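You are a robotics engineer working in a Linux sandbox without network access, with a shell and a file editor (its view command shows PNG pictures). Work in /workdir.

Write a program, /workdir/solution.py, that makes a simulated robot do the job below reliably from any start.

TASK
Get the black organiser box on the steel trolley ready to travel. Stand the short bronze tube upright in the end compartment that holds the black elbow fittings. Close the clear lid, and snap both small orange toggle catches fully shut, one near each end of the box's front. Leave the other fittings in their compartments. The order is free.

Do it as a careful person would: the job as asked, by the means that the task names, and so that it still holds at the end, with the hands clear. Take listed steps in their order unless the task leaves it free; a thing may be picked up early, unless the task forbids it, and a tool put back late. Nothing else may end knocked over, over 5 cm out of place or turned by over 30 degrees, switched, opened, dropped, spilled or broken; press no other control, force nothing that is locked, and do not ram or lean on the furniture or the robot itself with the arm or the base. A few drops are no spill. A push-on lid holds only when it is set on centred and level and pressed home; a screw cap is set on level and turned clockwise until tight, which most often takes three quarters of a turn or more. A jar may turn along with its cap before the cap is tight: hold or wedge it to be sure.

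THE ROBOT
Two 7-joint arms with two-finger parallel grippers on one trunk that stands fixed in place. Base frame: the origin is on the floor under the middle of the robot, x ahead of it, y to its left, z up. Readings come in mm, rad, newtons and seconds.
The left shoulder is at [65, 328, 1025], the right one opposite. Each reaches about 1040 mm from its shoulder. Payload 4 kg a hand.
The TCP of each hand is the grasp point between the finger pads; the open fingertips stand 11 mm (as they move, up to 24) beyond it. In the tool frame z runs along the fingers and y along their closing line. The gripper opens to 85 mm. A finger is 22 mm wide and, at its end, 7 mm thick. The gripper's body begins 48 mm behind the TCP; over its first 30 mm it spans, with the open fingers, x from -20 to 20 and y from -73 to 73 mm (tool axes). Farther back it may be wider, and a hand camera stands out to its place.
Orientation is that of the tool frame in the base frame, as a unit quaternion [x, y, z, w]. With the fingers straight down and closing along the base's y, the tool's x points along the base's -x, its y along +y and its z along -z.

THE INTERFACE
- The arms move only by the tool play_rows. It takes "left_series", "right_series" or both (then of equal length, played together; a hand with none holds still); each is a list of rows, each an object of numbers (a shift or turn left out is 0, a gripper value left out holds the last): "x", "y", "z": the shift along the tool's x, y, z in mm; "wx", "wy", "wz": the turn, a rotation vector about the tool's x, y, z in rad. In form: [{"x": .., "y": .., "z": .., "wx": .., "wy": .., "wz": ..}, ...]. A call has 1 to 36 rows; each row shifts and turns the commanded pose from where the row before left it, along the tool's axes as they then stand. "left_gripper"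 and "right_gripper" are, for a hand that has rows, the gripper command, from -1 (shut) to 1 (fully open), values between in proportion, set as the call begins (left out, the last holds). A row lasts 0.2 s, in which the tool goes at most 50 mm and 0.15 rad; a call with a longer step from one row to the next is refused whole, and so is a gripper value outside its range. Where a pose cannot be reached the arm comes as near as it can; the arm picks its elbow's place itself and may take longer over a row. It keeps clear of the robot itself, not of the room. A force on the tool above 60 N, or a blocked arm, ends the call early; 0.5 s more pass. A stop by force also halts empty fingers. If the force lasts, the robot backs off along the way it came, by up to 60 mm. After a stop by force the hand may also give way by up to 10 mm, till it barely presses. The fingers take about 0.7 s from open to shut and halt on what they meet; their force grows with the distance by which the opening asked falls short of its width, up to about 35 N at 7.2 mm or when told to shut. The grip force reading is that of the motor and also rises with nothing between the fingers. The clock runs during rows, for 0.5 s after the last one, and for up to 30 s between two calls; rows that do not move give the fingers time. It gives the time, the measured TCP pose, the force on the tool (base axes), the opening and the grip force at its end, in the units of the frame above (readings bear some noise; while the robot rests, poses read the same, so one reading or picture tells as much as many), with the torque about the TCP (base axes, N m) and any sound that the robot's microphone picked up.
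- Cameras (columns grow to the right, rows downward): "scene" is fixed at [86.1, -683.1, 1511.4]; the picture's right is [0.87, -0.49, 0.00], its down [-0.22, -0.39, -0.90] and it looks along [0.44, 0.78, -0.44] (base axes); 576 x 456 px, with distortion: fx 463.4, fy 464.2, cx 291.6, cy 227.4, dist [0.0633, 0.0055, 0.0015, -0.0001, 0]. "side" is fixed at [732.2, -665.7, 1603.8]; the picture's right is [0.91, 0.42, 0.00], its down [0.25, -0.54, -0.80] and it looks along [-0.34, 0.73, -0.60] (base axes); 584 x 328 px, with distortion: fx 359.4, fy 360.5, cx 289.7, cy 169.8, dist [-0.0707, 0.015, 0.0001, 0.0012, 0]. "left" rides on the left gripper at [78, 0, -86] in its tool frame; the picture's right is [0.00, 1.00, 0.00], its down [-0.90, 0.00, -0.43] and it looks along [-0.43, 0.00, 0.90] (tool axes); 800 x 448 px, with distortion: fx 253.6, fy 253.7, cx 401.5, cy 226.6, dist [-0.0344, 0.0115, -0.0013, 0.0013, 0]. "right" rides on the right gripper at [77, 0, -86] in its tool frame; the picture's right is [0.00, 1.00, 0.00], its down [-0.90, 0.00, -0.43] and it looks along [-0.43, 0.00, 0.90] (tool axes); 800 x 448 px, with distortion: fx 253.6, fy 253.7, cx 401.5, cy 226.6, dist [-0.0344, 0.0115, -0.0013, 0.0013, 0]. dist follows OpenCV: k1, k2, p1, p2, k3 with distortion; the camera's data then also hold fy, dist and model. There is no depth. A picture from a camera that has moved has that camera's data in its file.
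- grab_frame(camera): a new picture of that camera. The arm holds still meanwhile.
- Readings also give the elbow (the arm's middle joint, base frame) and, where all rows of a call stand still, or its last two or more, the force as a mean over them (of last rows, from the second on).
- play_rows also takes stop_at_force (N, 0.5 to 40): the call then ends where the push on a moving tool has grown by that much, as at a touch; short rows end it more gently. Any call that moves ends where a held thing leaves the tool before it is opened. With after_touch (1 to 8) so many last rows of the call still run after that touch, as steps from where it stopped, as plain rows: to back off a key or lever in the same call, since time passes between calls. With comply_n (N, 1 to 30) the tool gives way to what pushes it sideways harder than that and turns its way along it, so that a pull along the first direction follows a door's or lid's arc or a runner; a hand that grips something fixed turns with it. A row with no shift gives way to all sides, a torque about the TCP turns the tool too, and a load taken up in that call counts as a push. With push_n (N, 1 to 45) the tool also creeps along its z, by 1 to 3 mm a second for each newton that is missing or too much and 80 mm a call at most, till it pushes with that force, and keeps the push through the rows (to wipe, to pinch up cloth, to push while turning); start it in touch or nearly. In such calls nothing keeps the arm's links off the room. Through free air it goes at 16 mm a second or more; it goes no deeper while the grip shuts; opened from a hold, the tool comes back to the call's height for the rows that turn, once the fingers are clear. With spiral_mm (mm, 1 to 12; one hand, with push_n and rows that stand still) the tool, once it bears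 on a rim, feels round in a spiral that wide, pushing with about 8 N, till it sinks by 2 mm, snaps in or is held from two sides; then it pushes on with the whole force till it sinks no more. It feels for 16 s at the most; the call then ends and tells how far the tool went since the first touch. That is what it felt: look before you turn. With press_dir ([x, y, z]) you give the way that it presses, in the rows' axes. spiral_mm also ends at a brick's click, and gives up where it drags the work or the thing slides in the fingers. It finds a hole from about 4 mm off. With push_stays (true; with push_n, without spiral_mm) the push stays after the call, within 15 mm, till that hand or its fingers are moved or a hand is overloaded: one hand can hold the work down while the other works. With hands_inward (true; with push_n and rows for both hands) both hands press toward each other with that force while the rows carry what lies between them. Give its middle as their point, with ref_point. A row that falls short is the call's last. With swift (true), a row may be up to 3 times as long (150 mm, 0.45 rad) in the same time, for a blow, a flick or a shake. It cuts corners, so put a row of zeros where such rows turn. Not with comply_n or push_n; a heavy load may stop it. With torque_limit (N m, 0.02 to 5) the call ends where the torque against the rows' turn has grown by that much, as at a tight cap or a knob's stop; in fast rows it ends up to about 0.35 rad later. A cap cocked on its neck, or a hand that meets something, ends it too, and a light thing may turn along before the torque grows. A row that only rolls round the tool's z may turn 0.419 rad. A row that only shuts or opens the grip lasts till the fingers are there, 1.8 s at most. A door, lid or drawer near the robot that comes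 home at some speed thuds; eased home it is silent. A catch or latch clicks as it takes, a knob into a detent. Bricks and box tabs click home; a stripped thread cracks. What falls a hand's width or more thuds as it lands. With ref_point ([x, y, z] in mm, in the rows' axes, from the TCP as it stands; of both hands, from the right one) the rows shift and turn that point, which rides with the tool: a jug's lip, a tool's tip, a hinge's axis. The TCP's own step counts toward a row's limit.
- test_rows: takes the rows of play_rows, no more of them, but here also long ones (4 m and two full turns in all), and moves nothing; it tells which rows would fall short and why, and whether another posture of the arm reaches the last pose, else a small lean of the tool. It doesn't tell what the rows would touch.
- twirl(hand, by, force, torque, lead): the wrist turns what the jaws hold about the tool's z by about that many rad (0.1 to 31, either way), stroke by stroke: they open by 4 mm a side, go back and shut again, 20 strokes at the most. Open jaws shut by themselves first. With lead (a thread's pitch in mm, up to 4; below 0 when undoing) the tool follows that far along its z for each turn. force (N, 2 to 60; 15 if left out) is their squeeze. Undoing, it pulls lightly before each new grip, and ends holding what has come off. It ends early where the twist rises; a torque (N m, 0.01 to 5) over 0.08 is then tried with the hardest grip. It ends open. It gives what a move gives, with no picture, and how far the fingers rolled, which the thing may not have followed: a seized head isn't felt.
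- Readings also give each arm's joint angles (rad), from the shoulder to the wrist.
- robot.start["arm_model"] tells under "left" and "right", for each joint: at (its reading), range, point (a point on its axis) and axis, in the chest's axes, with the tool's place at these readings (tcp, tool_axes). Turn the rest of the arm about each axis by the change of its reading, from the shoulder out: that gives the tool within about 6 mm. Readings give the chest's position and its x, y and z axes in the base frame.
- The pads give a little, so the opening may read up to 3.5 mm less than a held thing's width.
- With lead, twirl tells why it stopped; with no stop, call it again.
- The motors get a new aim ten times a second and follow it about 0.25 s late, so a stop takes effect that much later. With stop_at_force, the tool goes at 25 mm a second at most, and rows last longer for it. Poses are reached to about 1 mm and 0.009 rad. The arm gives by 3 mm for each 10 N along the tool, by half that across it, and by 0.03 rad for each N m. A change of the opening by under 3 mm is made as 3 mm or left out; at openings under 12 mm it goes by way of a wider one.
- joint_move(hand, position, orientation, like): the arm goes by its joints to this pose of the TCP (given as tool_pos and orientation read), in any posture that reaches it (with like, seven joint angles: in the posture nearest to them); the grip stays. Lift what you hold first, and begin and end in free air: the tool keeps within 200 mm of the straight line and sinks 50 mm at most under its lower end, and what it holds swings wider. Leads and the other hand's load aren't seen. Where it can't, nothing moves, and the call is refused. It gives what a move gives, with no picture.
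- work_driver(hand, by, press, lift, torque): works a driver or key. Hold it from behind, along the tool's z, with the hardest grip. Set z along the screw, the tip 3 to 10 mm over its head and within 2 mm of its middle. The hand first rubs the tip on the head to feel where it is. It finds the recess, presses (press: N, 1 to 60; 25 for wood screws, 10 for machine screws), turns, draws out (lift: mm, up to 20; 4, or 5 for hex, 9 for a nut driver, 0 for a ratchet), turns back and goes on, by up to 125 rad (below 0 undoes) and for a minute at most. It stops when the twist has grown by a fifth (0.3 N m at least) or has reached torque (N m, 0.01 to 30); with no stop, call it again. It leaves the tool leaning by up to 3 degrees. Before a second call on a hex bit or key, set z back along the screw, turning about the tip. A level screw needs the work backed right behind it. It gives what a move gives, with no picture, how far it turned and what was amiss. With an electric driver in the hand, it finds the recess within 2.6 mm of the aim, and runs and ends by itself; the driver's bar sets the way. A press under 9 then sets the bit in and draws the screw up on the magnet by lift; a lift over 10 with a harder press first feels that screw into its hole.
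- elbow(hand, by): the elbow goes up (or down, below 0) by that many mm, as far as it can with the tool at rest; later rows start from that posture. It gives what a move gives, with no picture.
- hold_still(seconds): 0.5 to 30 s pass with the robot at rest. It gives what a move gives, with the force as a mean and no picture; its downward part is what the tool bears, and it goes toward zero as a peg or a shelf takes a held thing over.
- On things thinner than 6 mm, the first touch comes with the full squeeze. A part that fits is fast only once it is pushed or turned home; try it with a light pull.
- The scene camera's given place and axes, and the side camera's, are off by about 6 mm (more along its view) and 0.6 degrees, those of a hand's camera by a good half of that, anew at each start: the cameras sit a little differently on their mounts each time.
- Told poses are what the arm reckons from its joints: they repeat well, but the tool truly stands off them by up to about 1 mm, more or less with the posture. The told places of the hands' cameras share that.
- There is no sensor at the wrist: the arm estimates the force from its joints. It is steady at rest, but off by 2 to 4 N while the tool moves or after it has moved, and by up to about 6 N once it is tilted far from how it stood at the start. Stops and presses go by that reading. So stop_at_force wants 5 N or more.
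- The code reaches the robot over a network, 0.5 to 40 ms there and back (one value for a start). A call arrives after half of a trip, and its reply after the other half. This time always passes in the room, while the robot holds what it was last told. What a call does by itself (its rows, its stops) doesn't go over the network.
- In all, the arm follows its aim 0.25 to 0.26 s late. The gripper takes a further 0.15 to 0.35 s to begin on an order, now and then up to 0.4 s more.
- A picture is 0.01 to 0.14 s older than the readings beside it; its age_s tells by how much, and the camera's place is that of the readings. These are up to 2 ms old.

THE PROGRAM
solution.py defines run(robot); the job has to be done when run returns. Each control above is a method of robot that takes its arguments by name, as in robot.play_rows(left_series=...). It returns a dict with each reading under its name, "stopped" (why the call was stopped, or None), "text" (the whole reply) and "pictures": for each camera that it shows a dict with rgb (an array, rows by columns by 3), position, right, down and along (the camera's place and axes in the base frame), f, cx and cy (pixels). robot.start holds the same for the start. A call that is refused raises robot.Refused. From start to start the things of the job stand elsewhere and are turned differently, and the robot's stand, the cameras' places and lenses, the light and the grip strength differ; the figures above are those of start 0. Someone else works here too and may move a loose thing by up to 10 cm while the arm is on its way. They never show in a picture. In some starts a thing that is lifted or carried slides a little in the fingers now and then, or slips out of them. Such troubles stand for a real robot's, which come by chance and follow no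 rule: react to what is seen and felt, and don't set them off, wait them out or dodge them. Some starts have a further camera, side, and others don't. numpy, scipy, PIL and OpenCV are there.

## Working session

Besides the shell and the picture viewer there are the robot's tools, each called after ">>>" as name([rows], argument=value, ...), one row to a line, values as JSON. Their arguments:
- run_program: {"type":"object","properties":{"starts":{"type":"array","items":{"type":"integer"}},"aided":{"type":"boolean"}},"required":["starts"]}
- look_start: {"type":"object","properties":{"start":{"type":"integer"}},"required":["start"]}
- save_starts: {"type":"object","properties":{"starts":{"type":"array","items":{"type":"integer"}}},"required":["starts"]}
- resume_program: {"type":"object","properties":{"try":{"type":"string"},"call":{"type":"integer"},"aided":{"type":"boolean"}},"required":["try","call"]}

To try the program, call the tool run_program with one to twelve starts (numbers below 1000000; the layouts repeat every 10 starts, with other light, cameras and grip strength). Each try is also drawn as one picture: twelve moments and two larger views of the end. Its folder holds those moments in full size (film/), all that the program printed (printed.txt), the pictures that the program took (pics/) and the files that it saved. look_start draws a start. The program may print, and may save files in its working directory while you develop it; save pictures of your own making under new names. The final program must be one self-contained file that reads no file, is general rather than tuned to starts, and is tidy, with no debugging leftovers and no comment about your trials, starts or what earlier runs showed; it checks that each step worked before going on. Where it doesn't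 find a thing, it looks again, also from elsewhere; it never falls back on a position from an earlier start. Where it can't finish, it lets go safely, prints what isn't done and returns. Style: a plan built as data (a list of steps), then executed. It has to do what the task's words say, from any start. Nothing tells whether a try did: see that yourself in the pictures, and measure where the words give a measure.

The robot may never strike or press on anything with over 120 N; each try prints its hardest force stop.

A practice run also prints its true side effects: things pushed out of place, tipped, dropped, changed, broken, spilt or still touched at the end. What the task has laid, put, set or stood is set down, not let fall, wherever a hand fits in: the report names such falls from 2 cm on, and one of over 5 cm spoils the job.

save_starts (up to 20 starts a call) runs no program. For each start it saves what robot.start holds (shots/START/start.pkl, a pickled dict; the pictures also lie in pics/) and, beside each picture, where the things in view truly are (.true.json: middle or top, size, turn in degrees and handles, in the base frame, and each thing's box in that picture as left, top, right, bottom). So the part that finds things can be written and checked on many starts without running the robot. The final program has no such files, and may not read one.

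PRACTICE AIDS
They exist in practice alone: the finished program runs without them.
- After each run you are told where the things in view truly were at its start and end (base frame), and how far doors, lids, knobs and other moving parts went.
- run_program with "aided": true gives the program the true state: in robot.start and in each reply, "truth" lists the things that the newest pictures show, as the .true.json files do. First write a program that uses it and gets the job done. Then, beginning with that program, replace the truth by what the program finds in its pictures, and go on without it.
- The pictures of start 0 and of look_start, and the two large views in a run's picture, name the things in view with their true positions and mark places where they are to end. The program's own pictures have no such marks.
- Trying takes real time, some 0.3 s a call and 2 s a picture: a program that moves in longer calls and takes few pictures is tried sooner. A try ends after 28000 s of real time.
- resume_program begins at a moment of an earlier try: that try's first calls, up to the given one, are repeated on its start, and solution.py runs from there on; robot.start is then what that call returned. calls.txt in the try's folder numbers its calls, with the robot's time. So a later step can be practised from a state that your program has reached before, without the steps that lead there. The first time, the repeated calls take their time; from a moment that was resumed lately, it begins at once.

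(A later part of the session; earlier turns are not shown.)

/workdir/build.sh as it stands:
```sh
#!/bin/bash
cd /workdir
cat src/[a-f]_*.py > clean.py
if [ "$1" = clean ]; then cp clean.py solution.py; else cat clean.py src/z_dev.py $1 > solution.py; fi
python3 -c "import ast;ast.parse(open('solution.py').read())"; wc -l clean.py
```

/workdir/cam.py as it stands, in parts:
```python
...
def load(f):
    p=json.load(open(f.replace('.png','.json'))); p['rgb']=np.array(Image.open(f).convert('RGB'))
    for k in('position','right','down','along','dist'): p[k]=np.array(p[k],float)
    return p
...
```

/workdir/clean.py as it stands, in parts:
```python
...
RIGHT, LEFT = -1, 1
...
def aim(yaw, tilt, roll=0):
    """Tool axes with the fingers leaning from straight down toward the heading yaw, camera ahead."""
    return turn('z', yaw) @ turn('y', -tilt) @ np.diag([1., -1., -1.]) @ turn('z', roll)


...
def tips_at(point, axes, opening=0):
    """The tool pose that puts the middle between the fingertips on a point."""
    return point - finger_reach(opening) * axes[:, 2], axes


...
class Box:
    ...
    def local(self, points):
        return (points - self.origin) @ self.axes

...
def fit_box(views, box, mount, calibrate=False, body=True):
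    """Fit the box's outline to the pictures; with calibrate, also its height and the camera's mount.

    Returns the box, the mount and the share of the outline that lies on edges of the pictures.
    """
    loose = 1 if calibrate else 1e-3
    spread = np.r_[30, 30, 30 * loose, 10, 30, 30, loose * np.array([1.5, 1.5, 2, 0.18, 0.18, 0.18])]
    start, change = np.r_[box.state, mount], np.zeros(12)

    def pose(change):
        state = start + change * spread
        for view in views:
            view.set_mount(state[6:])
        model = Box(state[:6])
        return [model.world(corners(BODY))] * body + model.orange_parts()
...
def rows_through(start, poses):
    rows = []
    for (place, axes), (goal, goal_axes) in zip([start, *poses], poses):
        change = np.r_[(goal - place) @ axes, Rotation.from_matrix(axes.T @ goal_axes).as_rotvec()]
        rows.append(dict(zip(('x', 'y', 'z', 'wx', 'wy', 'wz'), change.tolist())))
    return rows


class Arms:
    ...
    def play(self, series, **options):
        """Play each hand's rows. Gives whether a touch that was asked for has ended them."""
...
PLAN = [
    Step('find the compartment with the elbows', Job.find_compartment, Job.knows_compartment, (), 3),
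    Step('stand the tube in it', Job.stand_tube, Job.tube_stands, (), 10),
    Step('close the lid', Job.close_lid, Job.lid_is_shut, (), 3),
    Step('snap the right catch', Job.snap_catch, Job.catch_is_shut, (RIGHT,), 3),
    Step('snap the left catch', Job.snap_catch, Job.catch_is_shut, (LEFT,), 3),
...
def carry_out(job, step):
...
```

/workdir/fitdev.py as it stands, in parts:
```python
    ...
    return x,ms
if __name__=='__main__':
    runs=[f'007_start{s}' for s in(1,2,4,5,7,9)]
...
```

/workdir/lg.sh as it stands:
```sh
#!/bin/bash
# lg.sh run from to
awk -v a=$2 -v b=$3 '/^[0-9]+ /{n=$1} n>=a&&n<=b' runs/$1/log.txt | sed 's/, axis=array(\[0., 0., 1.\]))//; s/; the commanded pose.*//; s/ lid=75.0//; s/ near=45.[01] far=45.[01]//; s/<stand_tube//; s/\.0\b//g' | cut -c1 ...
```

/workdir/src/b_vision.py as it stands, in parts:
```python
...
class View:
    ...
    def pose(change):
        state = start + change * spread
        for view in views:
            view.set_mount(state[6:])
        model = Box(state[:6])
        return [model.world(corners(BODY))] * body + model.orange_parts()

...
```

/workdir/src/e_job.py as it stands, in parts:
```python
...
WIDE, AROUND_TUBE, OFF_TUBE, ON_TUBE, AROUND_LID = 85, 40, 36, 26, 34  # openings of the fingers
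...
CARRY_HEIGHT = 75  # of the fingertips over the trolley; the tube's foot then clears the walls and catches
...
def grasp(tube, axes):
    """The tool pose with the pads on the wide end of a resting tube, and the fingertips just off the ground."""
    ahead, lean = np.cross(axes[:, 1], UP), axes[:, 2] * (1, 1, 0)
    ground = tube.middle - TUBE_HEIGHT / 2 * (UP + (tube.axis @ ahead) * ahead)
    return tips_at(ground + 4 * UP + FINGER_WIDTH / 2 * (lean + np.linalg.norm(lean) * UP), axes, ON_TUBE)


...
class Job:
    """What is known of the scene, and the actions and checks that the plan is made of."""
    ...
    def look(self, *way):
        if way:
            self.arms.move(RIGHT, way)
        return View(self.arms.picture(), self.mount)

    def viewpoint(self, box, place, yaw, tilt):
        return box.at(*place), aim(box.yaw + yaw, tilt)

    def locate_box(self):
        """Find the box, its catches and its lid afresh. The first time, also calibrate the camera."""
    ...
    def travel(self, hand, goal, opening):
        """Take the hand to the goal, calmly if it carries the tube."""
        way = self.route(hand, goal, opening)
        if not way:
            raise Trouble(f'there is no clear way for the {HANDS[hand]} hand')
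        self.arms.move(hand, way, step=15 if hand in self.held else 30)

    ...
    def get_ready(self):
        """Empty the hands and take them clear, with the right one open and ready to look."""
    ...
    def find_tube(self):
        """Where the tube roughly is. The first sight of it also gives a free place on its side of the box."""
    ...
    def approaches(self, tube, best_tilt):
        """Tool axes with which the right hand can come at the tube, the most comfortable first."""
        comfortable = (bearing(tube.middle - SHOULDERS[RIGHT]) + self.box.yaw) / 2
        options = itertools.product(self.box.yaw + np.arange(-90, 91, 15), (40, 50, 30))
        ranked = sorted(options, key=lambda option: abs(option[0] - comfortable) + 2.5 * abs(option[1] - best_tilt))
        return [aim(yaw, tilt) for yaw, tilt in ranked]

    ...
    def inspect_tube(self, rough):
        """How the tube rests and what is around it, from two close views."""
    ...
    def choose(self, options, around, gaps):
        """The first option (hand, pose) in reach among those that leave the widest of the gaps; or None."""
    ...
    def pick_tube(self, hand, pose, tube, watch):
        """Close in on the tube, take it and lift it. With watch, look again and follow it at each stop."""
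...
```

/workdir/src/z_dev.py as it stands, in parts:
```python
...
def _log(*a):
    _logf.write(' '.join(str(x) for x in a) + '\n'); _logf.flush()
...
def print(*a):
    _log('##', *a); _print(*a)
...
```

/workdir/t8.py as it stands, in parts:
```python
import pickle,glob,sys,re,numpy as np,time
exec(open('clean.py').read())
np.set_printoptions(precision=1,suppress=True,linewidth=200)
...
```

>>> run_program(starts=[15,17,14,10,13,11], aided=true)

```text
start 15: the program ran to its end; ended at 271 s after 147 calls; force stops 0; side effects: none; picture: runs/013_start15/film.png
truly, at the start (base frame, mm): bronze bush middle [546.0, 217.0, 931.0], turned -17.0 degrees; organiser box front compartment top [663.0, -238.0, 924.0], turned 5.0 degrees; organiser box lid middle [742.0, -120.0, 1076.0], turned to 75.0 degrees (shut 0.0, open 100.0); near organiser catch middle [538.0, -264.0, 957.0], turned to 45.0 degrees (shut 0.0, open 70.0); far organiser catch middle [516.0, -15.0, 957.0], turned to 45.0 degrees (shut 0.0, open 70.0); six millimetre elbow fitting middle [586.0, -264.0, 932.0], turned 1.0 degrees; six millimetre elbow fitting middle [583.0, -225.0, 932.0], turned 6.0 degrees; slot nut middle [582.0, -169.0, 928.0], turned 0.0 degrees; six millimetre elbow fitting middle [623.0, -220.0, 932.0], turned 6.0 degrees; slot nut middle [611.0, -165.0, 928.0], turned 10.0 degrees; six millimetre elbow fitting middle [665.0, -257.0, 932.0], turned 5.0 degrees; slot nut middle [641.0, -162.0, 928.0], turned 5.0 degrees; six millimetre push-in fitting middle [570.0, -59.0, 938.0], turned 7.0 degrees; organiser box middle [646.0, -129.0, 942.0], turned 5.0 degrees; six millimetre push-in fitting middle [621.0, -56.0, 938.0], turned 6.0 degrees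; slot nut middle [700.0, -158.0, 928.0], turned 2.0 degrees
truly, at the end (base frame, mm): bronze bush middle [711.0, -223.0, 935.0], turned -51.0 degrees; organiser box front compartment top [666.0, -236.0, 924.0], turned 5.0 degrees; organiser box lid middle [656.0, -127.0, 973.0], turned to -0.0 degrees (shut 0.0, open 100.0); near organiser catch middle [552.0, -262.0, 970.0], turned to 0.0 degrees (shut 0.0, open 70.0); far organiser catch middle [530.0, -12.0, 970.0], turned to 0.0 degrees (shut 0.0, open 70.0); six millimetre elbow fitting middle [589.0, -263.0, 932.0], turned 1.0 degrees; six millimetre elbow fitting middle [586.0, -223.0, 932.0], turned 5.0 degrees; slot nut middle [585.0, -167.0, 928.0], turned 0.0 degrees; six millimetre elbow fitting middle [627.0, -219.0, 932.0], turned 6.0 degrees; slot nut middle [615.0, -164.0, 928.0], turned 9.0 degrees; six millimetre elbow fitting middle [668.0, -256.0, 932.0], turned 5.0 degrees; slot nut middle [645.0, -161.0, 928.0], turned 5.0 degrees; six millimetre push-in fitting middle [573.0, -58.0, 938.0], turned 7.0 degrees; organiser box middle [650.0, -128.0, 942.0], turned 5.0 degrees; six millimetre push-in fitting middle [625.0, -55.0, 938.0], turned 5.0 degrees; slot nut middle [704.0, -157.0, 928.0], turned 2.0 degrees
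truly, parts that move: organiser box lid turns from 0 (shut) to 100 (open) degrees: 75 at the start, -0 to 75 on the way, -0 at the end; near organiser catch turns from 0 (shut) to 70 (open) degrees: 45 at the start, 0 to 45.1 on the way, 0 at the end; far organiser catch turns from 0 (shut) to 70 (open) degrees: 45 at the start, 0 to 45.2 on the way, 0 at the end
find the compartment with the elbows: done
stand the tube in it: done
close the lid: done
snap the right catch: done
snap the left catch: done

start 17: the program ran to its end; ended at 273 s after 149 calls; force stops 0; side effects: none; picture: runs/013_start17/film.png
truly, at the start (base frame, mm): bronze bush middle [514.0, 197.0, 931.0], turned -162.0 degrees; organiser box front compartment top [643.0, -242.0, 924.0], turned -1.0 degrees; organiser box lid middle [734.0, -134.0, 1076.0], turned to 75.0 degrees (shut 0.0, open 100.0); near organiser catch middle [516.0, -255.0, 957.0], turned to 45.0 degrees (shut 0.0, open 70.0); far organiser catch middle [520.0, -5.0, 957.0], turned to 45.0 degrees (shut 0.0, open 70.0); six millimetre elbow fitting middle [564.0, -260.0, 932.0], turned -5.0 degrees; six millimetre elbow fitting middle [565.0, -221.0, 932.0], turned -1.0 degrees; six millimetre elbow fitting middle [606.0, -221.0, 932.0], turned 0.0 degrees; slot nut middle [570.0, -165.0, 928.0], turned -6.0 degrees; six millimetre elbow fitting middle [643.0, -261.0, 932.0], turned -1.0 degrees; slot nut middle [599.0, -164.0, 928.0], turned 3.0 degrees; slot nut middle [630.0, -165.0, 928.0], turned -1.0 degrees; organiser box middle [638.0, -132.0, 942.0], turned -1.0 degrees; six millimetre push-in fitting middle [570.0, -55.0, 938.0], turned 1.0 degrees; six millimetre elbow fitting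 middle [720.0, -264.0, 932.0], turned -3.0 degrees; slot nut middle [689.0, -167.0, 928.0], turned -4.0 degrees
truly, at the end (base frame, mm): bronze bush middle [687.0, -233.0, 935.0], turned -179.0 degrees; organiser box front compartment top [648.0, -241.0, 924.0], turned 0.0 degrees; organiser box lid middle [649.0, -131.0, 973.0], turned to -0.0 degrees (shut 0.0, open 100.0); near organiser catch middle [532.0, -255.0, 970.0], turned to 0.0 degrees (shut 0.0, open 70.0); far organiser catch middle [534.0, -5.0, 970.0], turned to 0.0 degrees (shut 0.0, open 70.0); six millimetre elbow fitting middle [569.0, -260.0, 932.0], turned -4.0 degrees; six millimetre elbow fitting middle [570.0, -221.0, 932.0], turned 0.0 degrees; six millimetre elbow fitting middle [610.0, -221.0, 932.0], turned 1.0 degrees; slot nut middle [574.0, -165.0, 928.0], turned -5.0 degrees; six millimetre elbow fitting middle [648.0, -261.0, 932.0], turned -1.0 degrees; slot nut middle [603.0, -164.0, 928.0], turned 4.0 degrees; slot nut middle [634.0, -164.0, 928.0], turned -1.0 degrees; organiser box middle [642.0, -131.0, 942.0], turned 0.0 degrees; six millimetre push-in fitting middle [573.0, -54.0, 938.0], turned 1.0 degrees; six millimetre elbow fitting middle [725.0, -263.0, 932.0], turned -2.0 degrees; slot nut middle [693.0, -166.0, 928.0], turned -4.0 degrees
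truly, parts that move: organiser box lid turns from 0 (shut) to 100 (open) degrees: 75 at the start, -0 to 75 on the way, -0 at the end; near organiser catch turns from 0 (shut) to 70 (open) degrees: 45 at the start, -0 to 45.1 on the way, 0 at the end; far organiser catch turns from 0 (shut) to 70 (open) degrees: 45 at the start, -0 to 45.2 on the way, 0 at the end
find the compartment with the elbows: done
stand the tube in it: done
close the lid: done
snap the right catch: done
snap the left catch: done

start 14: the program ran to its end; ended at 304 s after 177 calls; force stops 0; side effects: none; picture: runs/013_start14/film.png
truly, at the start (base frame, mm): bronze bush middle [498.0, 178.0, 931.0], turned 174.0 degrees; organiser box front compartment top [584.0, -144.0, 924.0], turned -2.0 degrees; organiser box lid middle [678.0, -38.0, 1076.0], turned to 75.0 degrees (shut 0.0, open 100.0); near organiser catch middle [457.0, -153.0, 957.0], turned to 45.0 degrees (shut 0.0, open 70.0); far organiser catch middle [468.0, 96.0, 957.0], turned to 45.0 degrees (shut 0.0, open 70.0); six millimetre elbow fitting middle [505.0, -160.0, 932.0], turned -6.0 degrees; six millimetre elbow fitting middle [507.0, -120.0, 932.0], turned -2.0 degrees; six millimetre elbow fitting middle [584.0, -163.0, 932.0], turned -3.0 degrees; six millimetre elbow fitting middle [547.0, -122.0, 932.0], turned -2.0 degrees; slot nut middle [513.0, -65.0, 928.0], turned -7.0 degrees; six millimetre push-in fitting middle [516.0, 45.0, 938.0], turned -1.0 degrees; slot nut middle [543.0, -65.0, 928.0], turned 2.0 degrees; six millimetre elbow fitting middle [661.0, -168.0, 932.0], turned -4.0 degrees; slot nut middle [573.0, -66.0, 928.0], turned -3.0 degrees; six millimetre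 push-in fitting middle [567.0, 41.0, 938.0], turned -2.0 degrees; six millimetre push-in fitting middle [592.0, 42.0, 938.0], turned -4.0 degrees
truly, at the end (base frame, mm): bronze bush middle [654.0, -122.0, 935.0], turned 172.0 degrees; organiser box front compartment top [587.0, -145.0, 924.0], turned -3.0 degrees; organiser box lid middle [592.0, -35.0, 973.0], turned to -0.0 degrees (shut 0.0, open 100.0); near organiser catch middle [471.0, -155.0, 970.0], turned to 0.0 degrees (shut 0.0, open 70.0); far organiser catch middle [482.0, 95.0, 970.0], turned to 0.0 degrees (shut 0.0, open 70.0); six millimetre elbow fitting middle [508.0, -161.0, 932.0], turned -7.0 degrees; six millimetre elbow fitting middle [510.0, -121.0, 932.0], turned -2.0 degrees; six millimetre elbow fitting middle [587.0, -164.0, 932.0], turned -3.0 degrees; six millimetre elbow fitting middle [550.0, -123.0, 932.0], turned -2.0 degrees; slot nut middle [516.0, -66.0, 928.0], turned -8.0 degrees; slot nut middle [546.0, -66.0, 928.0], turned 2.0 degrees; six millimetre elbow fitting middle [664.0, -169.0, 932.0], turned -5.0 degrees; slot nut middle [576.0, -67.0, 928.0], turned -3.0 degrees; organiser box middle [585.0, -35.0, 942.0], turned -3.0 degrees; slot nut middle [635.0, -71.0, 928.0], turned -6.0 degrees; slot nut middle [666.0, -72.0, 928.0], turned -4.0 degrees
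truly, parts that move: organiser box lid turns from 0 (shut) to 100 (open) degrees: 75 at the start, -0 to 75 on the way, -0 at the end; near organiser catch turns from 0 (shut) to 70 (open) degrees: 45 at the start, -0 to 45.1 on the way, 0 at the end; far organiser catch turns from 0 (shut) to 70 (open) degrees: 45 at the start, 0 to 45.2 on the way, 0 at the end
find the compartment with the elbows: done
stand the tube in it: the tube is no longer where it was seen
stand the tube in it: done
close the lid: done
snap the right catch: done
snap the left catch: done

start 10: the program ran to its end; ended at 308 s after 179 calls; force stops 0; side effects: none; picture: runs/013_start10/film.png
truly, at the start (base frame, mm): bronze bush middle [595.0, 235.0, 931.0], turned 154.0 degrees; organiser box front compartment top [586.0, -230.0, 924.0], turned 0.0 degrees; organiser box lid middle [675.0, -120.0, 1076.0], turned to 75.0 degrees (shut 0.0, open 100.0); near organiser catch middle [459.0, -245.0, 957.0], turned to 45.0 degrees (shut 0.0, open 70.0); far organiser catch middle [459.0, 5.0, 957.0], turned to 45.0 degrees (shut 0.0, open 70.0); six millimetre elbow fitting middle [507.0, -249.0, 932.0], turned -4.0 degrees; six millimetre elbow fitting middle [508.0, -210.0, 932.0], turned 0.0 degrees; six millimetre elbow fitting middle [548.0, -209.0, 932.0], turned 1.0 degrees; six millimetre elbow fitting middle [587.0, -249.0, 932.0], turned 0.0 degrees; slot nut middle [511.0, -154.0, 928.0], turned -5.0 degrees; slot nut middle [541.0, -153.0, 928.0], turned 4.0 degrees; slot nut middle [571.0, -153.0, 928.0], turned 0.0 degrees; organiser box middle [579.0, -120.0, 942.0], turned 0.0 degrees; six millimetre elbow fitting middle [663.0, -251.0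, 932.0], turned -2.0 degrees; slot nut middle [630.0, -154.0, 928.0], turned -3.0 degrees; six millimetre push-in fitting middle [509.0, -44.0, 938.0], turned 2.0 degrees
truly, at the end (base frame, mm): bronze bush middle [628.0, -218.0, 935.0], turned 124.0 degrees; organiser box front compartment top [587.0, -230.0, 924.0], turned 0.0 degrees; organiser box lid middle [587.0, -120.0, 973.0], turned to -0.0 degrees (shut 0.0, open 100.0); near organiser catch middle [471.0, -245.0, 970.0], turned to 0.0 degrees (shut 0.0, open 70.0); far organiser catch middle [471.0, 5.0, 970.0], turned to 0.0 degrees (shut 0.0, open 70.0); six millimetre elbow fitting middle [509.0, -249.0, 932.0], turned -4.0 degrees; six millimetre elbow fitting middle [509.0, -210.0, 932.0], turned 0.0 degrees; six millimetre elbow fitting middle [549.0, -209.0, 932.0], turned 1.0 degrees; six millimetre elbow fitting middle [588.0, -249.0, 932.0], turned 0.0 degrees; slot nut middle [512.0, -154.0, 928.0], turned -5.0 degrees; slot nut middle [542.0, -153.0, 928.0], turned 5.0 degrees; slot nut middle [572.0, -153.0, 928.0], turned 0.0 degrees; organiser box middle [580.0, -120.0, 942.0], turned 0.0 degrees; six millimetre elbow fitting middle [665.0, -250.0, 932.0], turned -2.0 degrees; slot nut middle [632.0, -154.0, 928.0], turned -3.0 degrees; six millimetre push-in fitting middle [510.0, -44.0, 938.0], turned 2.0 degrees
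truly, parts that move: organiser box lid turns from 0 (shut) to 100 (open) degrees: 75 at the start, -0 to 75 on the way, -0 at the end; near organiser catch turns from 0 (shut) to 70 (open) degrees: 45 at the start, -0 to 45.1 on the way, 0 at the end; far organiser catch turns from 0 (shut) to 70 (open) degrees: 45 at the start, -0 to 45.2 on the way, 0 at the end
find the compartment with the elbows: done
stand the tube in it: stopped in row 11 (right hand): the held thing left the tool; the commanded pose is now the measured one
stand the tube in it: done
close the lid: done
snap the right catch: done
snap the left catch: done

start 13: the program ran to its end; ended at 301 s after 173 calls; force stops 0; side effects: none; picture: runs/013_start13/film.png
truly, at the start (base frame, mm): bronze bush middle [568.0, 205.0, 931.0], turned -116.0 degrees; organiser box front compartment top [584.0, -180.0, 924.0], turned 0.0 degrees; organiser box lid middle [673.0, -70.0, 1076.0], turned to 75.0 degrees (shut 0.0, open 100.0); near organiser catch middle [457.0, -195.0, 957.0], turned to 45.0 degrees (shut 0.0, open 70.0); far organiser catch middle [457.0, 55.0, 957.0], turned to 45.0 degrees (shut 0.0, open 70.0); six millimetre elbow fitting middle [505.0, -199.0, 932.0], turned -4.0 degrees; six millimetre elbow fitting middle [506.0, -160.0, 932.0], turned 0.0 degrees; six millimetre elbow fitting middle [546.0, -159.0, 932.0], turned 1.0 degrees; six millimetre elbow fitting middle [585.0, -199.0, 932.0], turned 0.0 degrees; slot nut middle [509.0, -104.0, 928.0], turned -5.0 degrees; slot nut middle [539.0, -103.0, 928.0], turned 4.0 degrees; slot nut middle [569.0, -103.0, 928.0], turned 0.0 degrees; six millimetre elbow fitting middle [661.0, -201.0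, 932.0], turned -2.0 degrees; organiser box middle [577.0, -70.0, 942.0], turned 0.0 degrees; slot nut middle [628.0, -104.0, 928.0], turned -3.0 degrees; six millimetre push-in fitting middle [507.0, 6.0, 938.0], turned 2.0 degrees
truly, at the end (base frame, mm): bronze bush middle [624.0, -172.0, 935.0], turned -147.0 degrees; organiser box front compartment top [585.0, -180.0, 924.0], turned 0.0 degrees; organiser box lid middle [585.0, -70.0, 973.0], turned to -0.0 degrees (shut 0.0, open 100.0); near organiser catch middle [469.0, -195.0, 970.0], turned to 0.0 degrees (shut 0.0, open 70.0); far organiser catch middle [470.0, 55.0, 970.0], turned to 0.0 degrees (shut 0.0, open 70.0); six millimetre elbow fitting middle [506.0, -199.0, 932.0], turned -4.0 degrees; six millimetre elbow fitting middle [507.0, -160.0, 932.0], turned 0.0 degrees; six millimetre elbow fitting middle [547.0, -159.0, 932.0], turned 1.0 degrees; six millimetre elbow fitting middle [586.0, -199.0, 932.0], turned 0.0 degrees; slot nut middle [510.0, -104.0, 928.0], turned -5.0 degrees; slot nut middle [540.0, -103.0, 928.0], turned 4.0 degrees; slot nut middle [570.0, -103.0, 928.0], turned 0.0 degrees; six millimetre elbow fitting middle [662.0, -201.0, 932.0], turned -2.0 degrees; organiser box middle [578.0, -70.0, 942.0], turned 0.0 degrees; slot nut middle [630.0, -104.0, 928.0], turned -3.0 degrees; six millimetre push-in fitting middle [509.0, 6.0, 938.0], turned 1.0 degrees
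truly, parts that move: organiser box lid turns from 0 (shut) to 100 (open) degrees: 75 at the start, -0 to 75 on the way, -0 at the end; near organiser catch turns from 0 (shut) to 70 (open) degrees: 45 at the start, -0 to 45.1 on the way, 0 at the end; far organiser catch turns from 0 (shut) to 70 (open) degrees: 45 at the start, -0 to 45.2 on the way, 0 at the end
find the compartment with the elbows: done
stand the tube in it: the tube has been moved
stand the tube in it: done
close the lid: done
snap the right catch: done
snap the left catch: done

start 11: the program ran to its end; ended at 267 s after 144 calls; force stops 0; side effects: none; picture: runs/013_start11/film.png
truly, at the start (base frame, mm): bronze bush middle [541.0, 224.0, 931.0], turned 135.0 degrees; organiser box front compartment top [561.0, -100.0, 924.0], turned -6.0 degrees; organiser box lid middle [662.0, -1.0, 1076.0], turned to 75.0 degrees (shut 0.0, open 100.0); near organiser catch middle [433.0, -101.0, 957.0], turned to 45.0 degrees (shut 0.0, open 70.0); far organiser catch middle [461.0, 147.0, 957.0], turned to 45.0 degrees (shut 0.0, open 70.0); six millimetre elbow fitting middle [481.0, -111.0, 932.0], turned -10.0 degrees; six millimetre push-in fitting middle [505.0, 93.0, 938.0], turned -5.0 degrees; six millimetre elbow fitting middle [560.0, -120.0, 932.0], turned -7.0 degrees; six millimetre elbow fitting middle [485.0, -72.0, 932.0], turned -6.0 degrees; six millimetre elbow fitting middle [526.0, -76.0, 932.0], turned -5.0 degrees; six millimetre push-in fitting middle [556.0, 86.0, 938.0], turned -6.0 degrees; six millimetre push-in fitting middle [581.0, 85.0, 938.0], turned -8.0 degrees; six millimetre elbow fitting middle [636.0, -129.0, 932.0], turned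 -8.0 degrees; six millimetre push-in fitting middle [607.0, 80.0, 938.0], turned -8.0 degrees; slot nut middle [495.0, -17.0, 928.0], turned -11.0 degrees; slot nut middle [525.0, -19.0, 928.0], turned -2.0 degrees
truly, at the end (base frame, mm): bronze bush middle [604.0, -94.0, 935.0], turned 50.0 degrees; organiser box front compartment top [563.0, -101.0, 924.0], turned -6.0 degrees; organiser box lid middle [575.0, 8.0, 973.0], turned to -0.0 degrees (shut 0.0, open 100.0); near organiser catch middle [446.0, -104.0, 970.0], turned to 0.0 degrees (shut 0.0, open 70.0); far organiser catch middle [474.0, 145.0, 970.0], turned to 0.0 degrees (shut 0.0, open 70.0); six millimetre elbow fitting middle [483.0, -112.0, 932.0], turned -10.0 degrees; six millimetre elbow fitting middle [562.0, -121.0, 932.0], turned -6.0 degrees; six millimetre elbow fitting middle [488.0, -73.0, 932.0], turned -6.0 degrees; six millimetre elbow fitting middle [528.0, -77.0, 932.0], turned -5.0 degrees; six millimetre elbow fitting middle [638.0, -130.0, 932.0], turned -8.0 degrees; slot nut middle [497.0, -18.0, 928.0], turned -11.0 degrees; slot nut middle [527.0, -20.0, 928.0], turned -2.0 degrees; slot nut middle [557.0, -23.0, 928.0], turned -6.0 degrees; slot nut middle [616.0, -31.0, 928.0], turned -10.0 degrees; organiser box middle [568.0, 9.0, 942.0], turned -6.0 degrees; slot nut middle [646.0, -34.0, 928.0], turned -8.0 degrees
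truly, parts that move: organiser box lid turns from 0 (shut) to 100 (open) degrees: 75 at the start, -0 to 75 on the way, -0 at the end; near organiser catch turns from 0 (shut) to 70 (open) degrees: 45 at the start, -0 to 45.1 on the way, 0 at the end; far organiser catch turns from 0 (shut) to 70 (open) degrees: 45 at the start, 0 to 45.2 on the way, 0 at the end
find the compartment with the elbows: done
stand the tube in it: done
close the lid: done
snap the right catch: done
snap the left catch: done
```

```bash
cd /workdir; ./lg.sh 013_start10 30 50 190 | grep -v "TEST\|guess_box"; echo ----; grep -h "free_spot\|> choose" runs/013_start*/log.txt; echo ---; ./lg.sh 013_start14 52 82 190 | grep -v "TEST\|guess_box"
```

```text
30 t=50.9 grip<pick_tube r [567.5, 219, 1010.4] F=[-0.8, -1, 1] o=40.3 j=[0.9, 0.7, -0.1, 1.2, 0.5, 0.6, -0.8] 
32 t=52.5 travel<pick_tube r [588.3, 234.3, 1016.7] F=[-1.9, -1.4, 1] o=40.3 j=[0.9, 0.9, -0.1, 0.7, 0.4, 1.2, -0.8] 
33 t=55.2 pick_tube r [588.6, 233.6, 981.2] F=[0.8, -1.8, 0.9] o=40.3 j=[0.9, 0.9, -0.1, 0.8, 0.4, 1.1, -0.8] 
34 PIC pick_tube bush=([595, 235, 931], 154, 0) box=([579, -120, 942], 0, 0)
   > see_tube [594.6 235.3 932. ] polar 0 dir 0
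35 t=56.4 pick_tube r [588.1, 233.2, 981] F=[0, -0.9, 3] o=40.3 j=[0.9, 0.9, -0.1, 0.7, 0.4, 1.1, -0.8] 
36 t=58.9 pick_tube r [588.3, 233.8, 951.7] F=[0, 0, 3] o=40.3 j=[0.9, 0.9, -0.1, 0.8, 0.4, 1, -0.9] 
37 PIC pick_tube bush=([595, 235, 931], 154, 0) box=([579, -120, 942], 0, 0)
   > see_tube [594.7 235.3 932. ] polar 0 dir 0
38 t=60.1 pick_tube r [588.2, 233.8, 951.6] F=[0, 0, 2.9] o=40.3 j=[0.9, 0.9, -0.1, 0.8, 0.4, 1, -0.9] 
39 t=61.2 grip<pick_tube r [588.1, 233.8, 952] F=[-0.6, -1.1, 3.6] o=24 j=[0.9, 0.9, -0.1, 0.8, 0.4, 1, -0.9] 
40 t=63.2 pick_tube r [587.7, 233.8, 1016.6] F=[0.4, -1.8, 2.8] o=24 j=[0.9, 0.9, -0.1, 0.7, 0.4, 1.2, -0.8] 
42 t=66 travel<put_in_box r [573.8, 76.4, 1016.1] F=[-0.3, -0.7, 1.2] o=0 j=[0.8, 0.6, -0, 1.3, 0.4, 0.9, -0.9] ['stopped in row 11 (right hand): the held thing left the tool
## stand the tube in it: stopped in row 11 (right hand): the held thing left the tool
44 t=71.3 withdraw<get_ready r [379.8, -335.1, 1129.5] F=[1.3, -1, 1.6] o=0 j=[0.7, -0.3, 0.5, 1.9, 0.2, 1.2, -0.3] 
45 t=74.2 make_ready<withdraw<get_ready r [379.4, -334.6, 1130.3] F=[0.2, -2.2, 1] o=0 j=[-0.1, -0.2, -0.1, 1.8, -0, 1.2, 0.1] 
47 t=76.7 withdraw<get_ready l [380.2, 334.6, 1130.1] F=[1.5, 0.3, -0.9] o=85.1 j=[-0.1, -0.2, -0, 1.8, -0, 1.2, 0] 
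48 t=77.5 make_ready<withdraw<get_ready l [380.1, 335, 1130.1] F=[1.6, 0.4, -0.9] o=85.1 j=[-0.1, -0.2, -0, 1.8, -0, 1.2, 0] 
49 t=79.6 get_ready l [299.9, 480.2, 1129.3] F=[0.6, 0.8, -0.4] o=85.1 j=[-0.3, -0.1, 0.3, 1.7, 0, 1.6, 0.2] 
50 t=81.1 grip<get_ready r [380.4, -334.8, 1130.2] F=[-1, 0, 1.6] o=85.1 j=[-0.1, -0.2, -0.1, 1.8, -0, 1.2, 0.1] 
----
   > choose (-1, 'yaw', 15, 'tilt', 30, 'room', np.float64(8.9), 'strain', np.float64(0.91))
   > free_spot [ 39. -98.   4.]
   > choose (-1, 'yaw', 0, 'tilt', 30, 'room', np.float64(13.1), 'strain', np.float64(0.81))
   > free_spot [ 39. -98.   4.]
   > choose (-1, 'yaw', 83, 'tilt', 30, 'room', np.float64(8.9), 'strain', np.float64(0.86))
   > free_spot [ 39. -98.   4.]
   > choose (-1, 'yaw', 30, 'tilt', 30, 'room', np.float64(30.8), 'strain', np.float64(0.83))
   > free_spot [ 39. -98.   4.]
   > choose (-1, 'yaw', 30, 'tilt', 30, 'room', np.float64(10.0), 'strain', np.float64(0.87))
   > free_spot [  39. -101.    4.]
   > choose (-1, 'yaw', -17, 'tilt', 30, 'room', np.float64(5.7), 'strain', np.float64(0.89))
   > free_spot [  39. -101.    4.]
   > choose (-1, 'yaw', 20, 'tilt', 30, 'room', np.float64(55.9), 'strain', np.float64(0.85))
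   > free_spot [  39. -101.    4.]
   > choose (-1, 'yaw', 14, 'tilt', 30, 'room', np.float64(10.0), 'strain', np.float64(0.82))
   > free_spot [  39. -101.    4.]
---
52 t=84.8 look_into<tube_stands r [450.3, -132.6, 1081] F=[0.6, -0.8, -1] o=84.8 j=[0.7, 0.1, 0, 1.8, 0.4, 1, -0.9] 
53 PIC look_into<tube_stands bush=([624, -136, 935], -179, 0) box=([582, -34, 942], -2, 0)
   > see_tube [ 626.8 -135.3  935.1] polar 0 dir 0
55 t=86.7 look_at_tube<inspect_tube<tube_stands r [542.2, -154.1, 1047.7] F=[-0.3, 0.9, -2.2] o=84.8 j=[0.5, 0.1, 0.1, 2, 0.3, 0.4, -0.5] 
56 PIC look_at_tube<inspect_tube<tube_stands bush=([624, -136, 935], -179, 0) box=([582, -34, 942], -2, 0)
   > see_tube [ 626.9 -135.2  935.1] polar 0 dir 0
58 t=88.3 look_at_tube<inspect_tube<tube_stands r [594.9, -142.3, 1014] F=[-0.7, 1.5, -0.8] o=84.8 j=[0.5, 0.3, 0.1, 1.9, 0.3, 0.3, -0.4] 
59 PIC look_at_tube<inspect_tube<tube_stands bush=([651, -121, 935], 172, 0) box=([582, -34, 942], -2, 0)
   > see_tube [ 652.9 -120.   935.1] polar 0 dir 0
## stand the tube in it: the tube is no longer where it was seen
61 t=92.5 withdraw<get_ready r [381.4, -336.7, 1129] F=[-0.4, 1.5, -0.6] o=84.8 j=[1, -0.4, 0.6, 1.9, 0.3, 1.2, -0.4] 
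62 t=95.7 make_ready<withdraw<get_ready r [379.5, -334.9, 1129.6] F=[-1.6, 1.5, -1] o=84.8 j=[-0.1, -0.2, -0, 1.9, -0, 1.2, 0] 
64 t=98.3 withdraw<get_ready l [379.3, 334.7, 1129.4] F=[-0.1, 0.4, 0.9] o=85.3 j=[-0.1, -0.2, -0, 1.9, -0, 1.2, 0] 
65 t=99 make_ready<withdraw<get_ready l [380.3, 334.6, 1130.2] F=[-0.2, 0.2, -0.3] o=85.3 j=[-0.1, -0.2, -0, 1.8, -0, 1.2, 0] 
66 t=101.1 get_ready l [299.9, 480.8, 1129.8] F=[1.1, 0.6, -1.5] o=85.3 j=[-0.3, -0.1, 0.3, 1.7, 0, 1.6, 0.2] 
67 t=101.9 grip<get_ready r [380.2, -334.8, 1130.1] F=[-0.4, 1.1, -1.4] o=84.8 j=[-0.1, -0.2, -0, 1.8, -0, 1.2, 0] 
68 t=105 locate_box r [389.9, -24.3, 1111.2] F=[0.1, -0.6, -0.4] o=84.8 j=[0.3, 0.2, -1, 1.7, 0.8, 1.2, -1.5] 
69 PIC locate_box bush=([651, -121, 935], 172, 0) box=([582, -34, 942], -2, 0)
70 t=106.6 locate_box r [414, -25.5, 1040.3] F=[0.3, 1.8, -0.8] o=84.8 j=[0.2, 0.3, -0.9, 1.7, 0.8, 1.2, -1.5] 
71 PIC locate_box bush=([651, -121, 935], 172, 0) box=([582, -34, 942], -2, 0)
   > fit_box [589.9 -33.5 920.1  -2.4  43.2  43.5] [ 0.7 -1.6 10.2 -0.3 -0.5 -0.1] 0.77
72 t=108.9 look_into r [451.2, -131.8, 1079.9] F=[-0.5, 3, -1.8] o=84.8 j=[-0.2, 0.1, -0.9, 1.8, 0.5, 1, -1] 
73 PIC look_into bush=([651, -121, 935], 172, 0) box=([582, -34, 942], -2, 0)
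74 t=111.9 find_tube r [446.5, 142.4, 1119.3] F=[-1.7, 0.2, 0.2] o=84.8 j=[0.6, 0.5, -0.9, 1.3, 1, 1.3, -1.2] 
75 PIC find_tube bush=([651, -121, 935], 172, 0) box=([582, -34, 942], -2, 0)
   > see_tube [ 657.3 -130.3  935.1] polar 0 dir 0
77 t=115.2 look_at_tube<inspect_tube r [571.4, -149.7, 1049.6] F=[1.2, 0.8, -1.8] o=84.8 j=[-0.4, 0.3, -1, 1.9, 0.9, 0.6, -0.9] 
78 PIC look_at_tube<inspect_tube bush=([651, -121, 935], 172, 0) box=([582, -34, 942], -2, 0)
   > see_tube [ 653.1 -120.   935.1] polar 0 dir 0
80 t=116.8 look_at_tube<inspect_tube r [622, -126.6, 1013.5] F=[0.4, 1.4, 0.8] o=84.8 j=[-0.2, 0.5, -0.8, 1.8, 1.1, 0.6, -1.1] 
81 PIC look_at_tube<inspect_tube bush=([651, -121, 935], 172, 0) box=([582, -34, 942], -2, 0)
   > see_tube [ 652.4 -120.2  935.1] polar 0 dir 0
82 t=117.8 grip<tube_stands r [622, -126.7, 1013.7] F=[0.4, 1.5, 0.7] o=84.8 j=[-0.2, 0.5, -0.8, 1.8, 1.1, 0.6, -1.1] 
```

```bash
cd /workdir && grep "^42 " runs/013_start10/log.txt | cut -c150-; ./lg.sh 013_start10 51 90 150 | grep -v "TEST\|guess_box" | grep "PIC\|>\|grip\|set_down"; grep -h "grip<pick_tube" runs/01[23]_start*/log.txt | grep -v "o=40\|o=39" | cut -c1-110; grep -h "fit_box" runs/01[23]_start*/log.txt | awk '{print}' | sed 's/\[/ /g; s/\]/ /g' | awk '{print $5, $11}' | uniq
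```

```text
(right hand): the held thing left the tool; the commanded pose is now the measured one']
52 PIC locate_box bush=([587, 108, 931], 135, 0) box=([579, -120, 942], 0, 0)
54 PIC locate_box bush=([587, 108, 931], 135, 0) box=([579, -120, 942], 0, 0)
   > fit_box [ 585.5 -119.9  920.9    0.    42.9   43.6] [-1.1  3.3  2.4 -0.3 -0.   0. ] 0.74
56 PIC look_into bush=([587, 108, 931], 135, 0) box=([579, -120, 942], 0, 0)
58 PIC find_tube bush=([587, 108, 931], 135, 0) box=([579, -120, 942], 0, 0)
   > see_tube [587.3 107.9 931.9] polar 0 dir 0
61 PIC look_at_tube<inspect_tube bush=([587, 108, 931], 135, 0) box=([579, -120, 942], 0, 0)
   > see_tube [587.7 108.3 931.9] polar 0 dir 0
64 PIC look_at_tube<inspect_tube bush=([587, 108, 931], 135, 0) box=([579, -120, 942], 0, 0)
   > see_tube [587.4 108.  931.9] polar 0 dir 0
   > choose (-1, 'yaw', 0, 'tilt', 30, 'room', np.float64(13.1), 'strain', np.float64(0.81))
   > free_spot [ 39. -98.   4.]
66 t=98.3 grip<pick_tube r [556.5, 99.8, 1010.5] F=[-1.7, -1.2, 1.1] o=40 j=[0.4, 0.6, -0.8, 1.5, 1.2, 0.9, -1.4] 
70 PIC pick_tube bush=([587, 108, 931], 135, 0) box=([579, -120, 942], 0, 0)
   > see_tube [587.3 108.2 931.9] polar 0 dir 0
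73 PIC pick_tube bush=([587, 108, 931], 135, 0) box=([579, -120, 942], 0, 0)
   > see_tube [587.2 108.  931.9] polar 0 dir 0
75 t=108.9 grip<pick_tube r [581.3, 107.6, 951.7] F=[-0.6, -1, 1.9] o=24.3 j=[0.5, 0.8, -0.7, 1.2, 1.1, 1.1, -1.4] 
79 PIC put_in_box bush=([556, -217, 998], 124, 1) box=([579, -120, 942], 0, 0)
   > fit_box [ 586.  -120.5  920.9    0.1   42.9   43.6] [-1.1  3.3  2.4 -0.3 -0.   0. ] 0.96
82 t=120 set_down<put_in_box r [617.8, -217.9, 984.9] F=[-0.4, -1.4, 2.6] o=24.3 j=[-0.3, 0.5, -0.9, 1.7, 0.9, 0.7, -1] 
83 t=121.9 set_down<put_in_box r [618.3, -217.4, 965.7] F=[-0.6, -1.5, 1.2] o=24.3 j=[-0.3, 0.5, -0.8, 1.8, 1, 0.7, -1] 
84 t=124.6 set_down<put_in_box r [618.6, -218.2, 955.3] F=[1.8, -1.6, 5.1] o=24.3 j=[-0.3, 0.5, -0.8, 1.8, 1, 0.7, -1.1] 
85 t=125.7 grip<set_down<put_in_box r [618.7, -218.1, 953] F=[-1.5, 0.6, 2.6] o=35.8 j=[-0.3, 0.5, -0.8, 1.8, 1, 0.7, -1.1] 
86 t=128.2 set_down<put_in_box r [587.4, -218.1, 1015.1] F=[-0.7, -1.2, 2.1] o=35.8 j=[-0.4, 0.4, -0.9, 1.8, 0.8, 0.8, -0.9] 
87 t=129.8 grip<tube_stands r [587.3, -218, 1014.4] F=[-0.4, -1.4, 1.7] o=85.1 j=[-0.4, 0.4, -0.9, 1.8, 0.8, 0.8, -0.9] 
89 PIC look_into<tube_stands bush=([627, -218, 935], 124, 0) box=([579, -120, 942], 0, 0)
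   > see_tube [ 627.5 -217.6  935.9] polar 0 dir 0
61 t=86.3 grip<pick_tube<stand_tube r [602.4, 220.2, 951.5] F=[-0.2, -1.4, 7.9] o=24.5 j=[0.7, 1.1, -0.8, 0.8,
39 t=59.6 grip<pick_tube<stand_tube r [561.5, 200.5, 947.7] F=[-1.8, -1.2, 1.0] o=28.4 j=[0.9, 0.7, 0.0, 1.4, 
39 t=60.1 grip<pick_tube<stand_tube r [645.9, 117.1, 946.6] F=[2.8, -0.2, 2.9] o=26.0 j=[0.9, 0.8, 0.1, 1.3, 0
39 t=61.2 grip<pick_tube<stand_tube r [588.1, 233.8, 952.0] F=[-0.6, -1.1, 3.6] o=24.0 j=[0.9, 0.9, -0.1, 0.8,
75 t=108.9 grip<pick_tube<stand_tube r [581.3, 107.6, 951.7] F=[-0.6, -1.0, 1.9] o=24.3 j=[0.5, 0.8, -0.7, 1.2
39 t=60.8 grip<pick_tube<stand_tube r [539.9, 217.6, 949.0] F=[-0.6, 0.6, 1.9] o=25.5 j=[0.3, 1.0, -1.0, 1.0, 
68 t=98.2 grip<pick_tube<stand_tube r [510.3, 273.9, 948.9] F=[0.3, 0.2, 1.8] o=28.0 j=[0.7, 1.0, -0.9, 1.0, 1
39 t=61.6 grip<pick_tube<stand_tube r [493.5, 180.8, 951.5] F=[1.4, 1.8, 0.3] o=24.4 j=[1.2, 0.9, 0.1, 0.9, 0.
39 t=62.8 grip<pick_tube<stand_tube r [539.9, 215.2, 952.5] F=[3.3, -1.3, 4.9] o=23.5 j=[1.1, 0.8, 0.2, 1.1, 0
39 t=62.1 grip<pick_tube<stand_tube r [507.3, 196.4, 948.8] F=[2.0, 3.0, 0.7] o=25.2 j=[1.1, 0.7, 0.1, 1.2, 0.
917.3 8.5
918.4 -1.6
916.3 0.6
921. 2.4
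920.9 2.4
918.3 -0.1
918.4 -0.1
918.5 4.5
920.1 10.2
921.6 5.3
918.2 0.2
```

```bash
cd /workdir && cat > t12.py <<'EOF'
import numpy as np, pickle, glob, sys, re
src=open('clean.py').read()
np.set_printoptions(precision=1,suppress=True,linewidth=200)
from multiprocessing import Pool
runs=sorted(glob.glob('runs/01[0-9]_start*'))
runs=[r for r in runs if not r.startswith('runs/011')]
def one(a):
    run,prior=a
    g={}; exec(src.replace('[1.5, 1.5, 2, 0.18, 0.18, 0.18]',prior),g)
    ps=[pickle.load(open(f,'rb')) for f in sorted(glob.glob(run+'/p*.pkl'))[:4]]
    views=[g['View'](p[0],np.zeros(6)) for p in ps]
    rough=g['guess_box'](views[0])
    box,mount,sup=g['fit_box'](views,rough,np.zeros(6),calibrate=True)
    t=[x for p in ps for x in p[1] if x['name']=='organiser box'][0]
    c=np.array(t['centre'])+g['turn']('z',box.yaw)@[7,0,0]
    return np.r_[box.origin[:2]-c[:2],box.origin[2]-920,mount[2],sup]
if __name__=='__main__':
  with Pool(4) as P:
    for prior in ('[1.5, 1.5, 2, 0.18, 0.18, 0.18]','[2, 2, 5, 0.25, 0.25, 0.25]','[3, 3, 8, 0.4, 0.4, 0.4]','[1, 1, 4, 0.12, 0.12, 0.12]'):
        r=np.array(P.map(one,[(run,prior) for run in runs]))
        print(prior,'mean',r.mean(0),'sd',r.std(0)); print('  z',r[:,2]); print('  mz',r[:,3])
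EOF
nproc; time python3 t12.py
```

```text
2
[1.5, 1.5, 2, 0.18, 0.18, 0.18] mean [ 0.4  0.4 -1.4  3.   0.8] sd [0.5 0.5 1.5 4.1 0. ]
  z [-2.5 -1.2 -3.  -2.7 -1.6 -3.7  1.  -1.7 -1.5  0.1  1.6 -1.8]
  mz [ 8.5 -1.7 -0.5  8.5 -1.6  0.6  2.4 -0.1  4.5 10.2  5.3  0.2]
[2, 2, 5, 0.25, 0.25, 0.25] mean [ 0.4  0.4 -1.8  3.4  0.8] sd [0.6 0.5 1.4 4.5 0. ]
  z [-3.2 -1.1 -3.  -3.2 -1.4 -3.8  0.6 -1.7 -2.  -1.   0.8 -2. ]
  mz [ 9.3 -1.8 -0.5  9.1 -1.7  0.7  2.7 -0.   5.  11.4  6.1  0.3]
[3, 3, 8, 0.4, 0.4, 0.4] mean [ 0.4  0.4 -1.9  3.5  0.8] sd [0.6 0.5 1.3 4.5 0. ]
  z [-3.3 -1.1 -3.  -3.3 -1.4 -3.9  0.5 -1.7 -2.  -1.3  0.3 -2.2]
  mz [ 9.4 -1.8 -0.5  9.1 -1.7  0.8  2.8  0.1  5.1 11.6  6.4  0.4]
[1, 1, 4, 0.12, 0.12, 0.12] mean [ 0.4  0.4 -1.6  3.2  0.8] sd [0.5 0.5 1.5 4.4 0. ]
  z [-3.1 -1.  -2.9 -3.2 -1.3 -3.6  0.9 -1.6 -2.1 -0.4  1.4 -1.7]
  mz [ 9.3 -1.9 -0.6  9.  -1.8  0.5  2.5 -0.2  5.2 10.8  5.7  0.2]
real	0m18.839s
user	0m34.702s
sys	0m1.353s
```

```bash
cd /workdir && sed -i 's/\[1.5, 1.5, 2, 0.18, 0.18, 0.18\]/[1.5, 1.5, 4, 0.18, 0.18, 0.18]/' src/b_vision.py && cat > exp6.py <<'EOF'


def print(*a):
    _log('##', *a)
SITES = [164, 160, 170, 54, 60, 48, -54, -48, -60, -34, -90, 75, 130, 10]
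def _truth(robot, job):
    out = []
    for x in robot.truth or []:
        if 'bush' in x['name']:
            out.append(f"tube {job.box.local(np.array(x['centre'], float))} tilt {x['tilt']}")
    return out
def _drop(robot, job, x, y):
    job.get_ready(); job.locate_box()
    tube, around = job.inspect_tube(job.find_tube())
    options = [(RIGHT, grasp(tube, axes)) for axes in job.approaches(tube, 30)]
    choice = job.choose(options, around, gaps=(4, 0, -3))
    job.pick_tube(*choice, tube, watch=True)
    at = lambda y: tips_at(job.box.at(x - 5, y, CARRY_HEIGHT), aim(job.box.yaw, 30))
    job.travel(RIGHT, at(y + 45), OFF_TUBE)
    rows = rows_through(job.arms.told[RIGHT], [at(y + 45 - 11 * k) for k in range(1, 8)])
    job.arms.play({RIGHT: rows[:2]})
    job.arms.play({RIGHT: [dict(r, **{k: v * 0.6 for k, v in r.items()}) for r in rows[2:]]}, right_gripper=-0.1)
    job.arms.told[RIGHT] = job.arms.pose(RIGHT)
    job.held.clear()
def _run(robot):
    rng = np.random.default_rng(int(abs(robot.start['pictures']['right']['rgb'].astype(int).sum())))
    job = Job(robot)
    carry_out(job, PLAN[0])
    for trial in range(TRIALS):
        x, y = rng.uniform(-50, 0), rng.choice(SITES) + rng.uniform(-4, 4)
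        try:
            _drop(robot, job, x, y)
        except Exception as e:
            _log('@@ drop failed', repr(e)); job.get_ready(); continue
        job.get_ready()
        job.look(job.viewpoint(job.box, (-130, np.clip(y, -100, 150), 170), 0, 30))
        n0, t0 = robot.n, robot.last['time_s']
        _log(f'@@ trial {trial} dropped at {x:.0f} {y:.0f} call {n0}:', _truth(robot, job))
        ok = carry_out(job, PLAN[1]._replace(tries=6))
        _log(f'@@ result {ok} call {robot.n} took {robot.last["time_s"] - t0:.0f}s', _truth(robot, job))
        if not ok:
            break
    job.get_ready()
TRIALS = 4
EOF
./build.sh exp6.py
```

```text
980 clean.py
```

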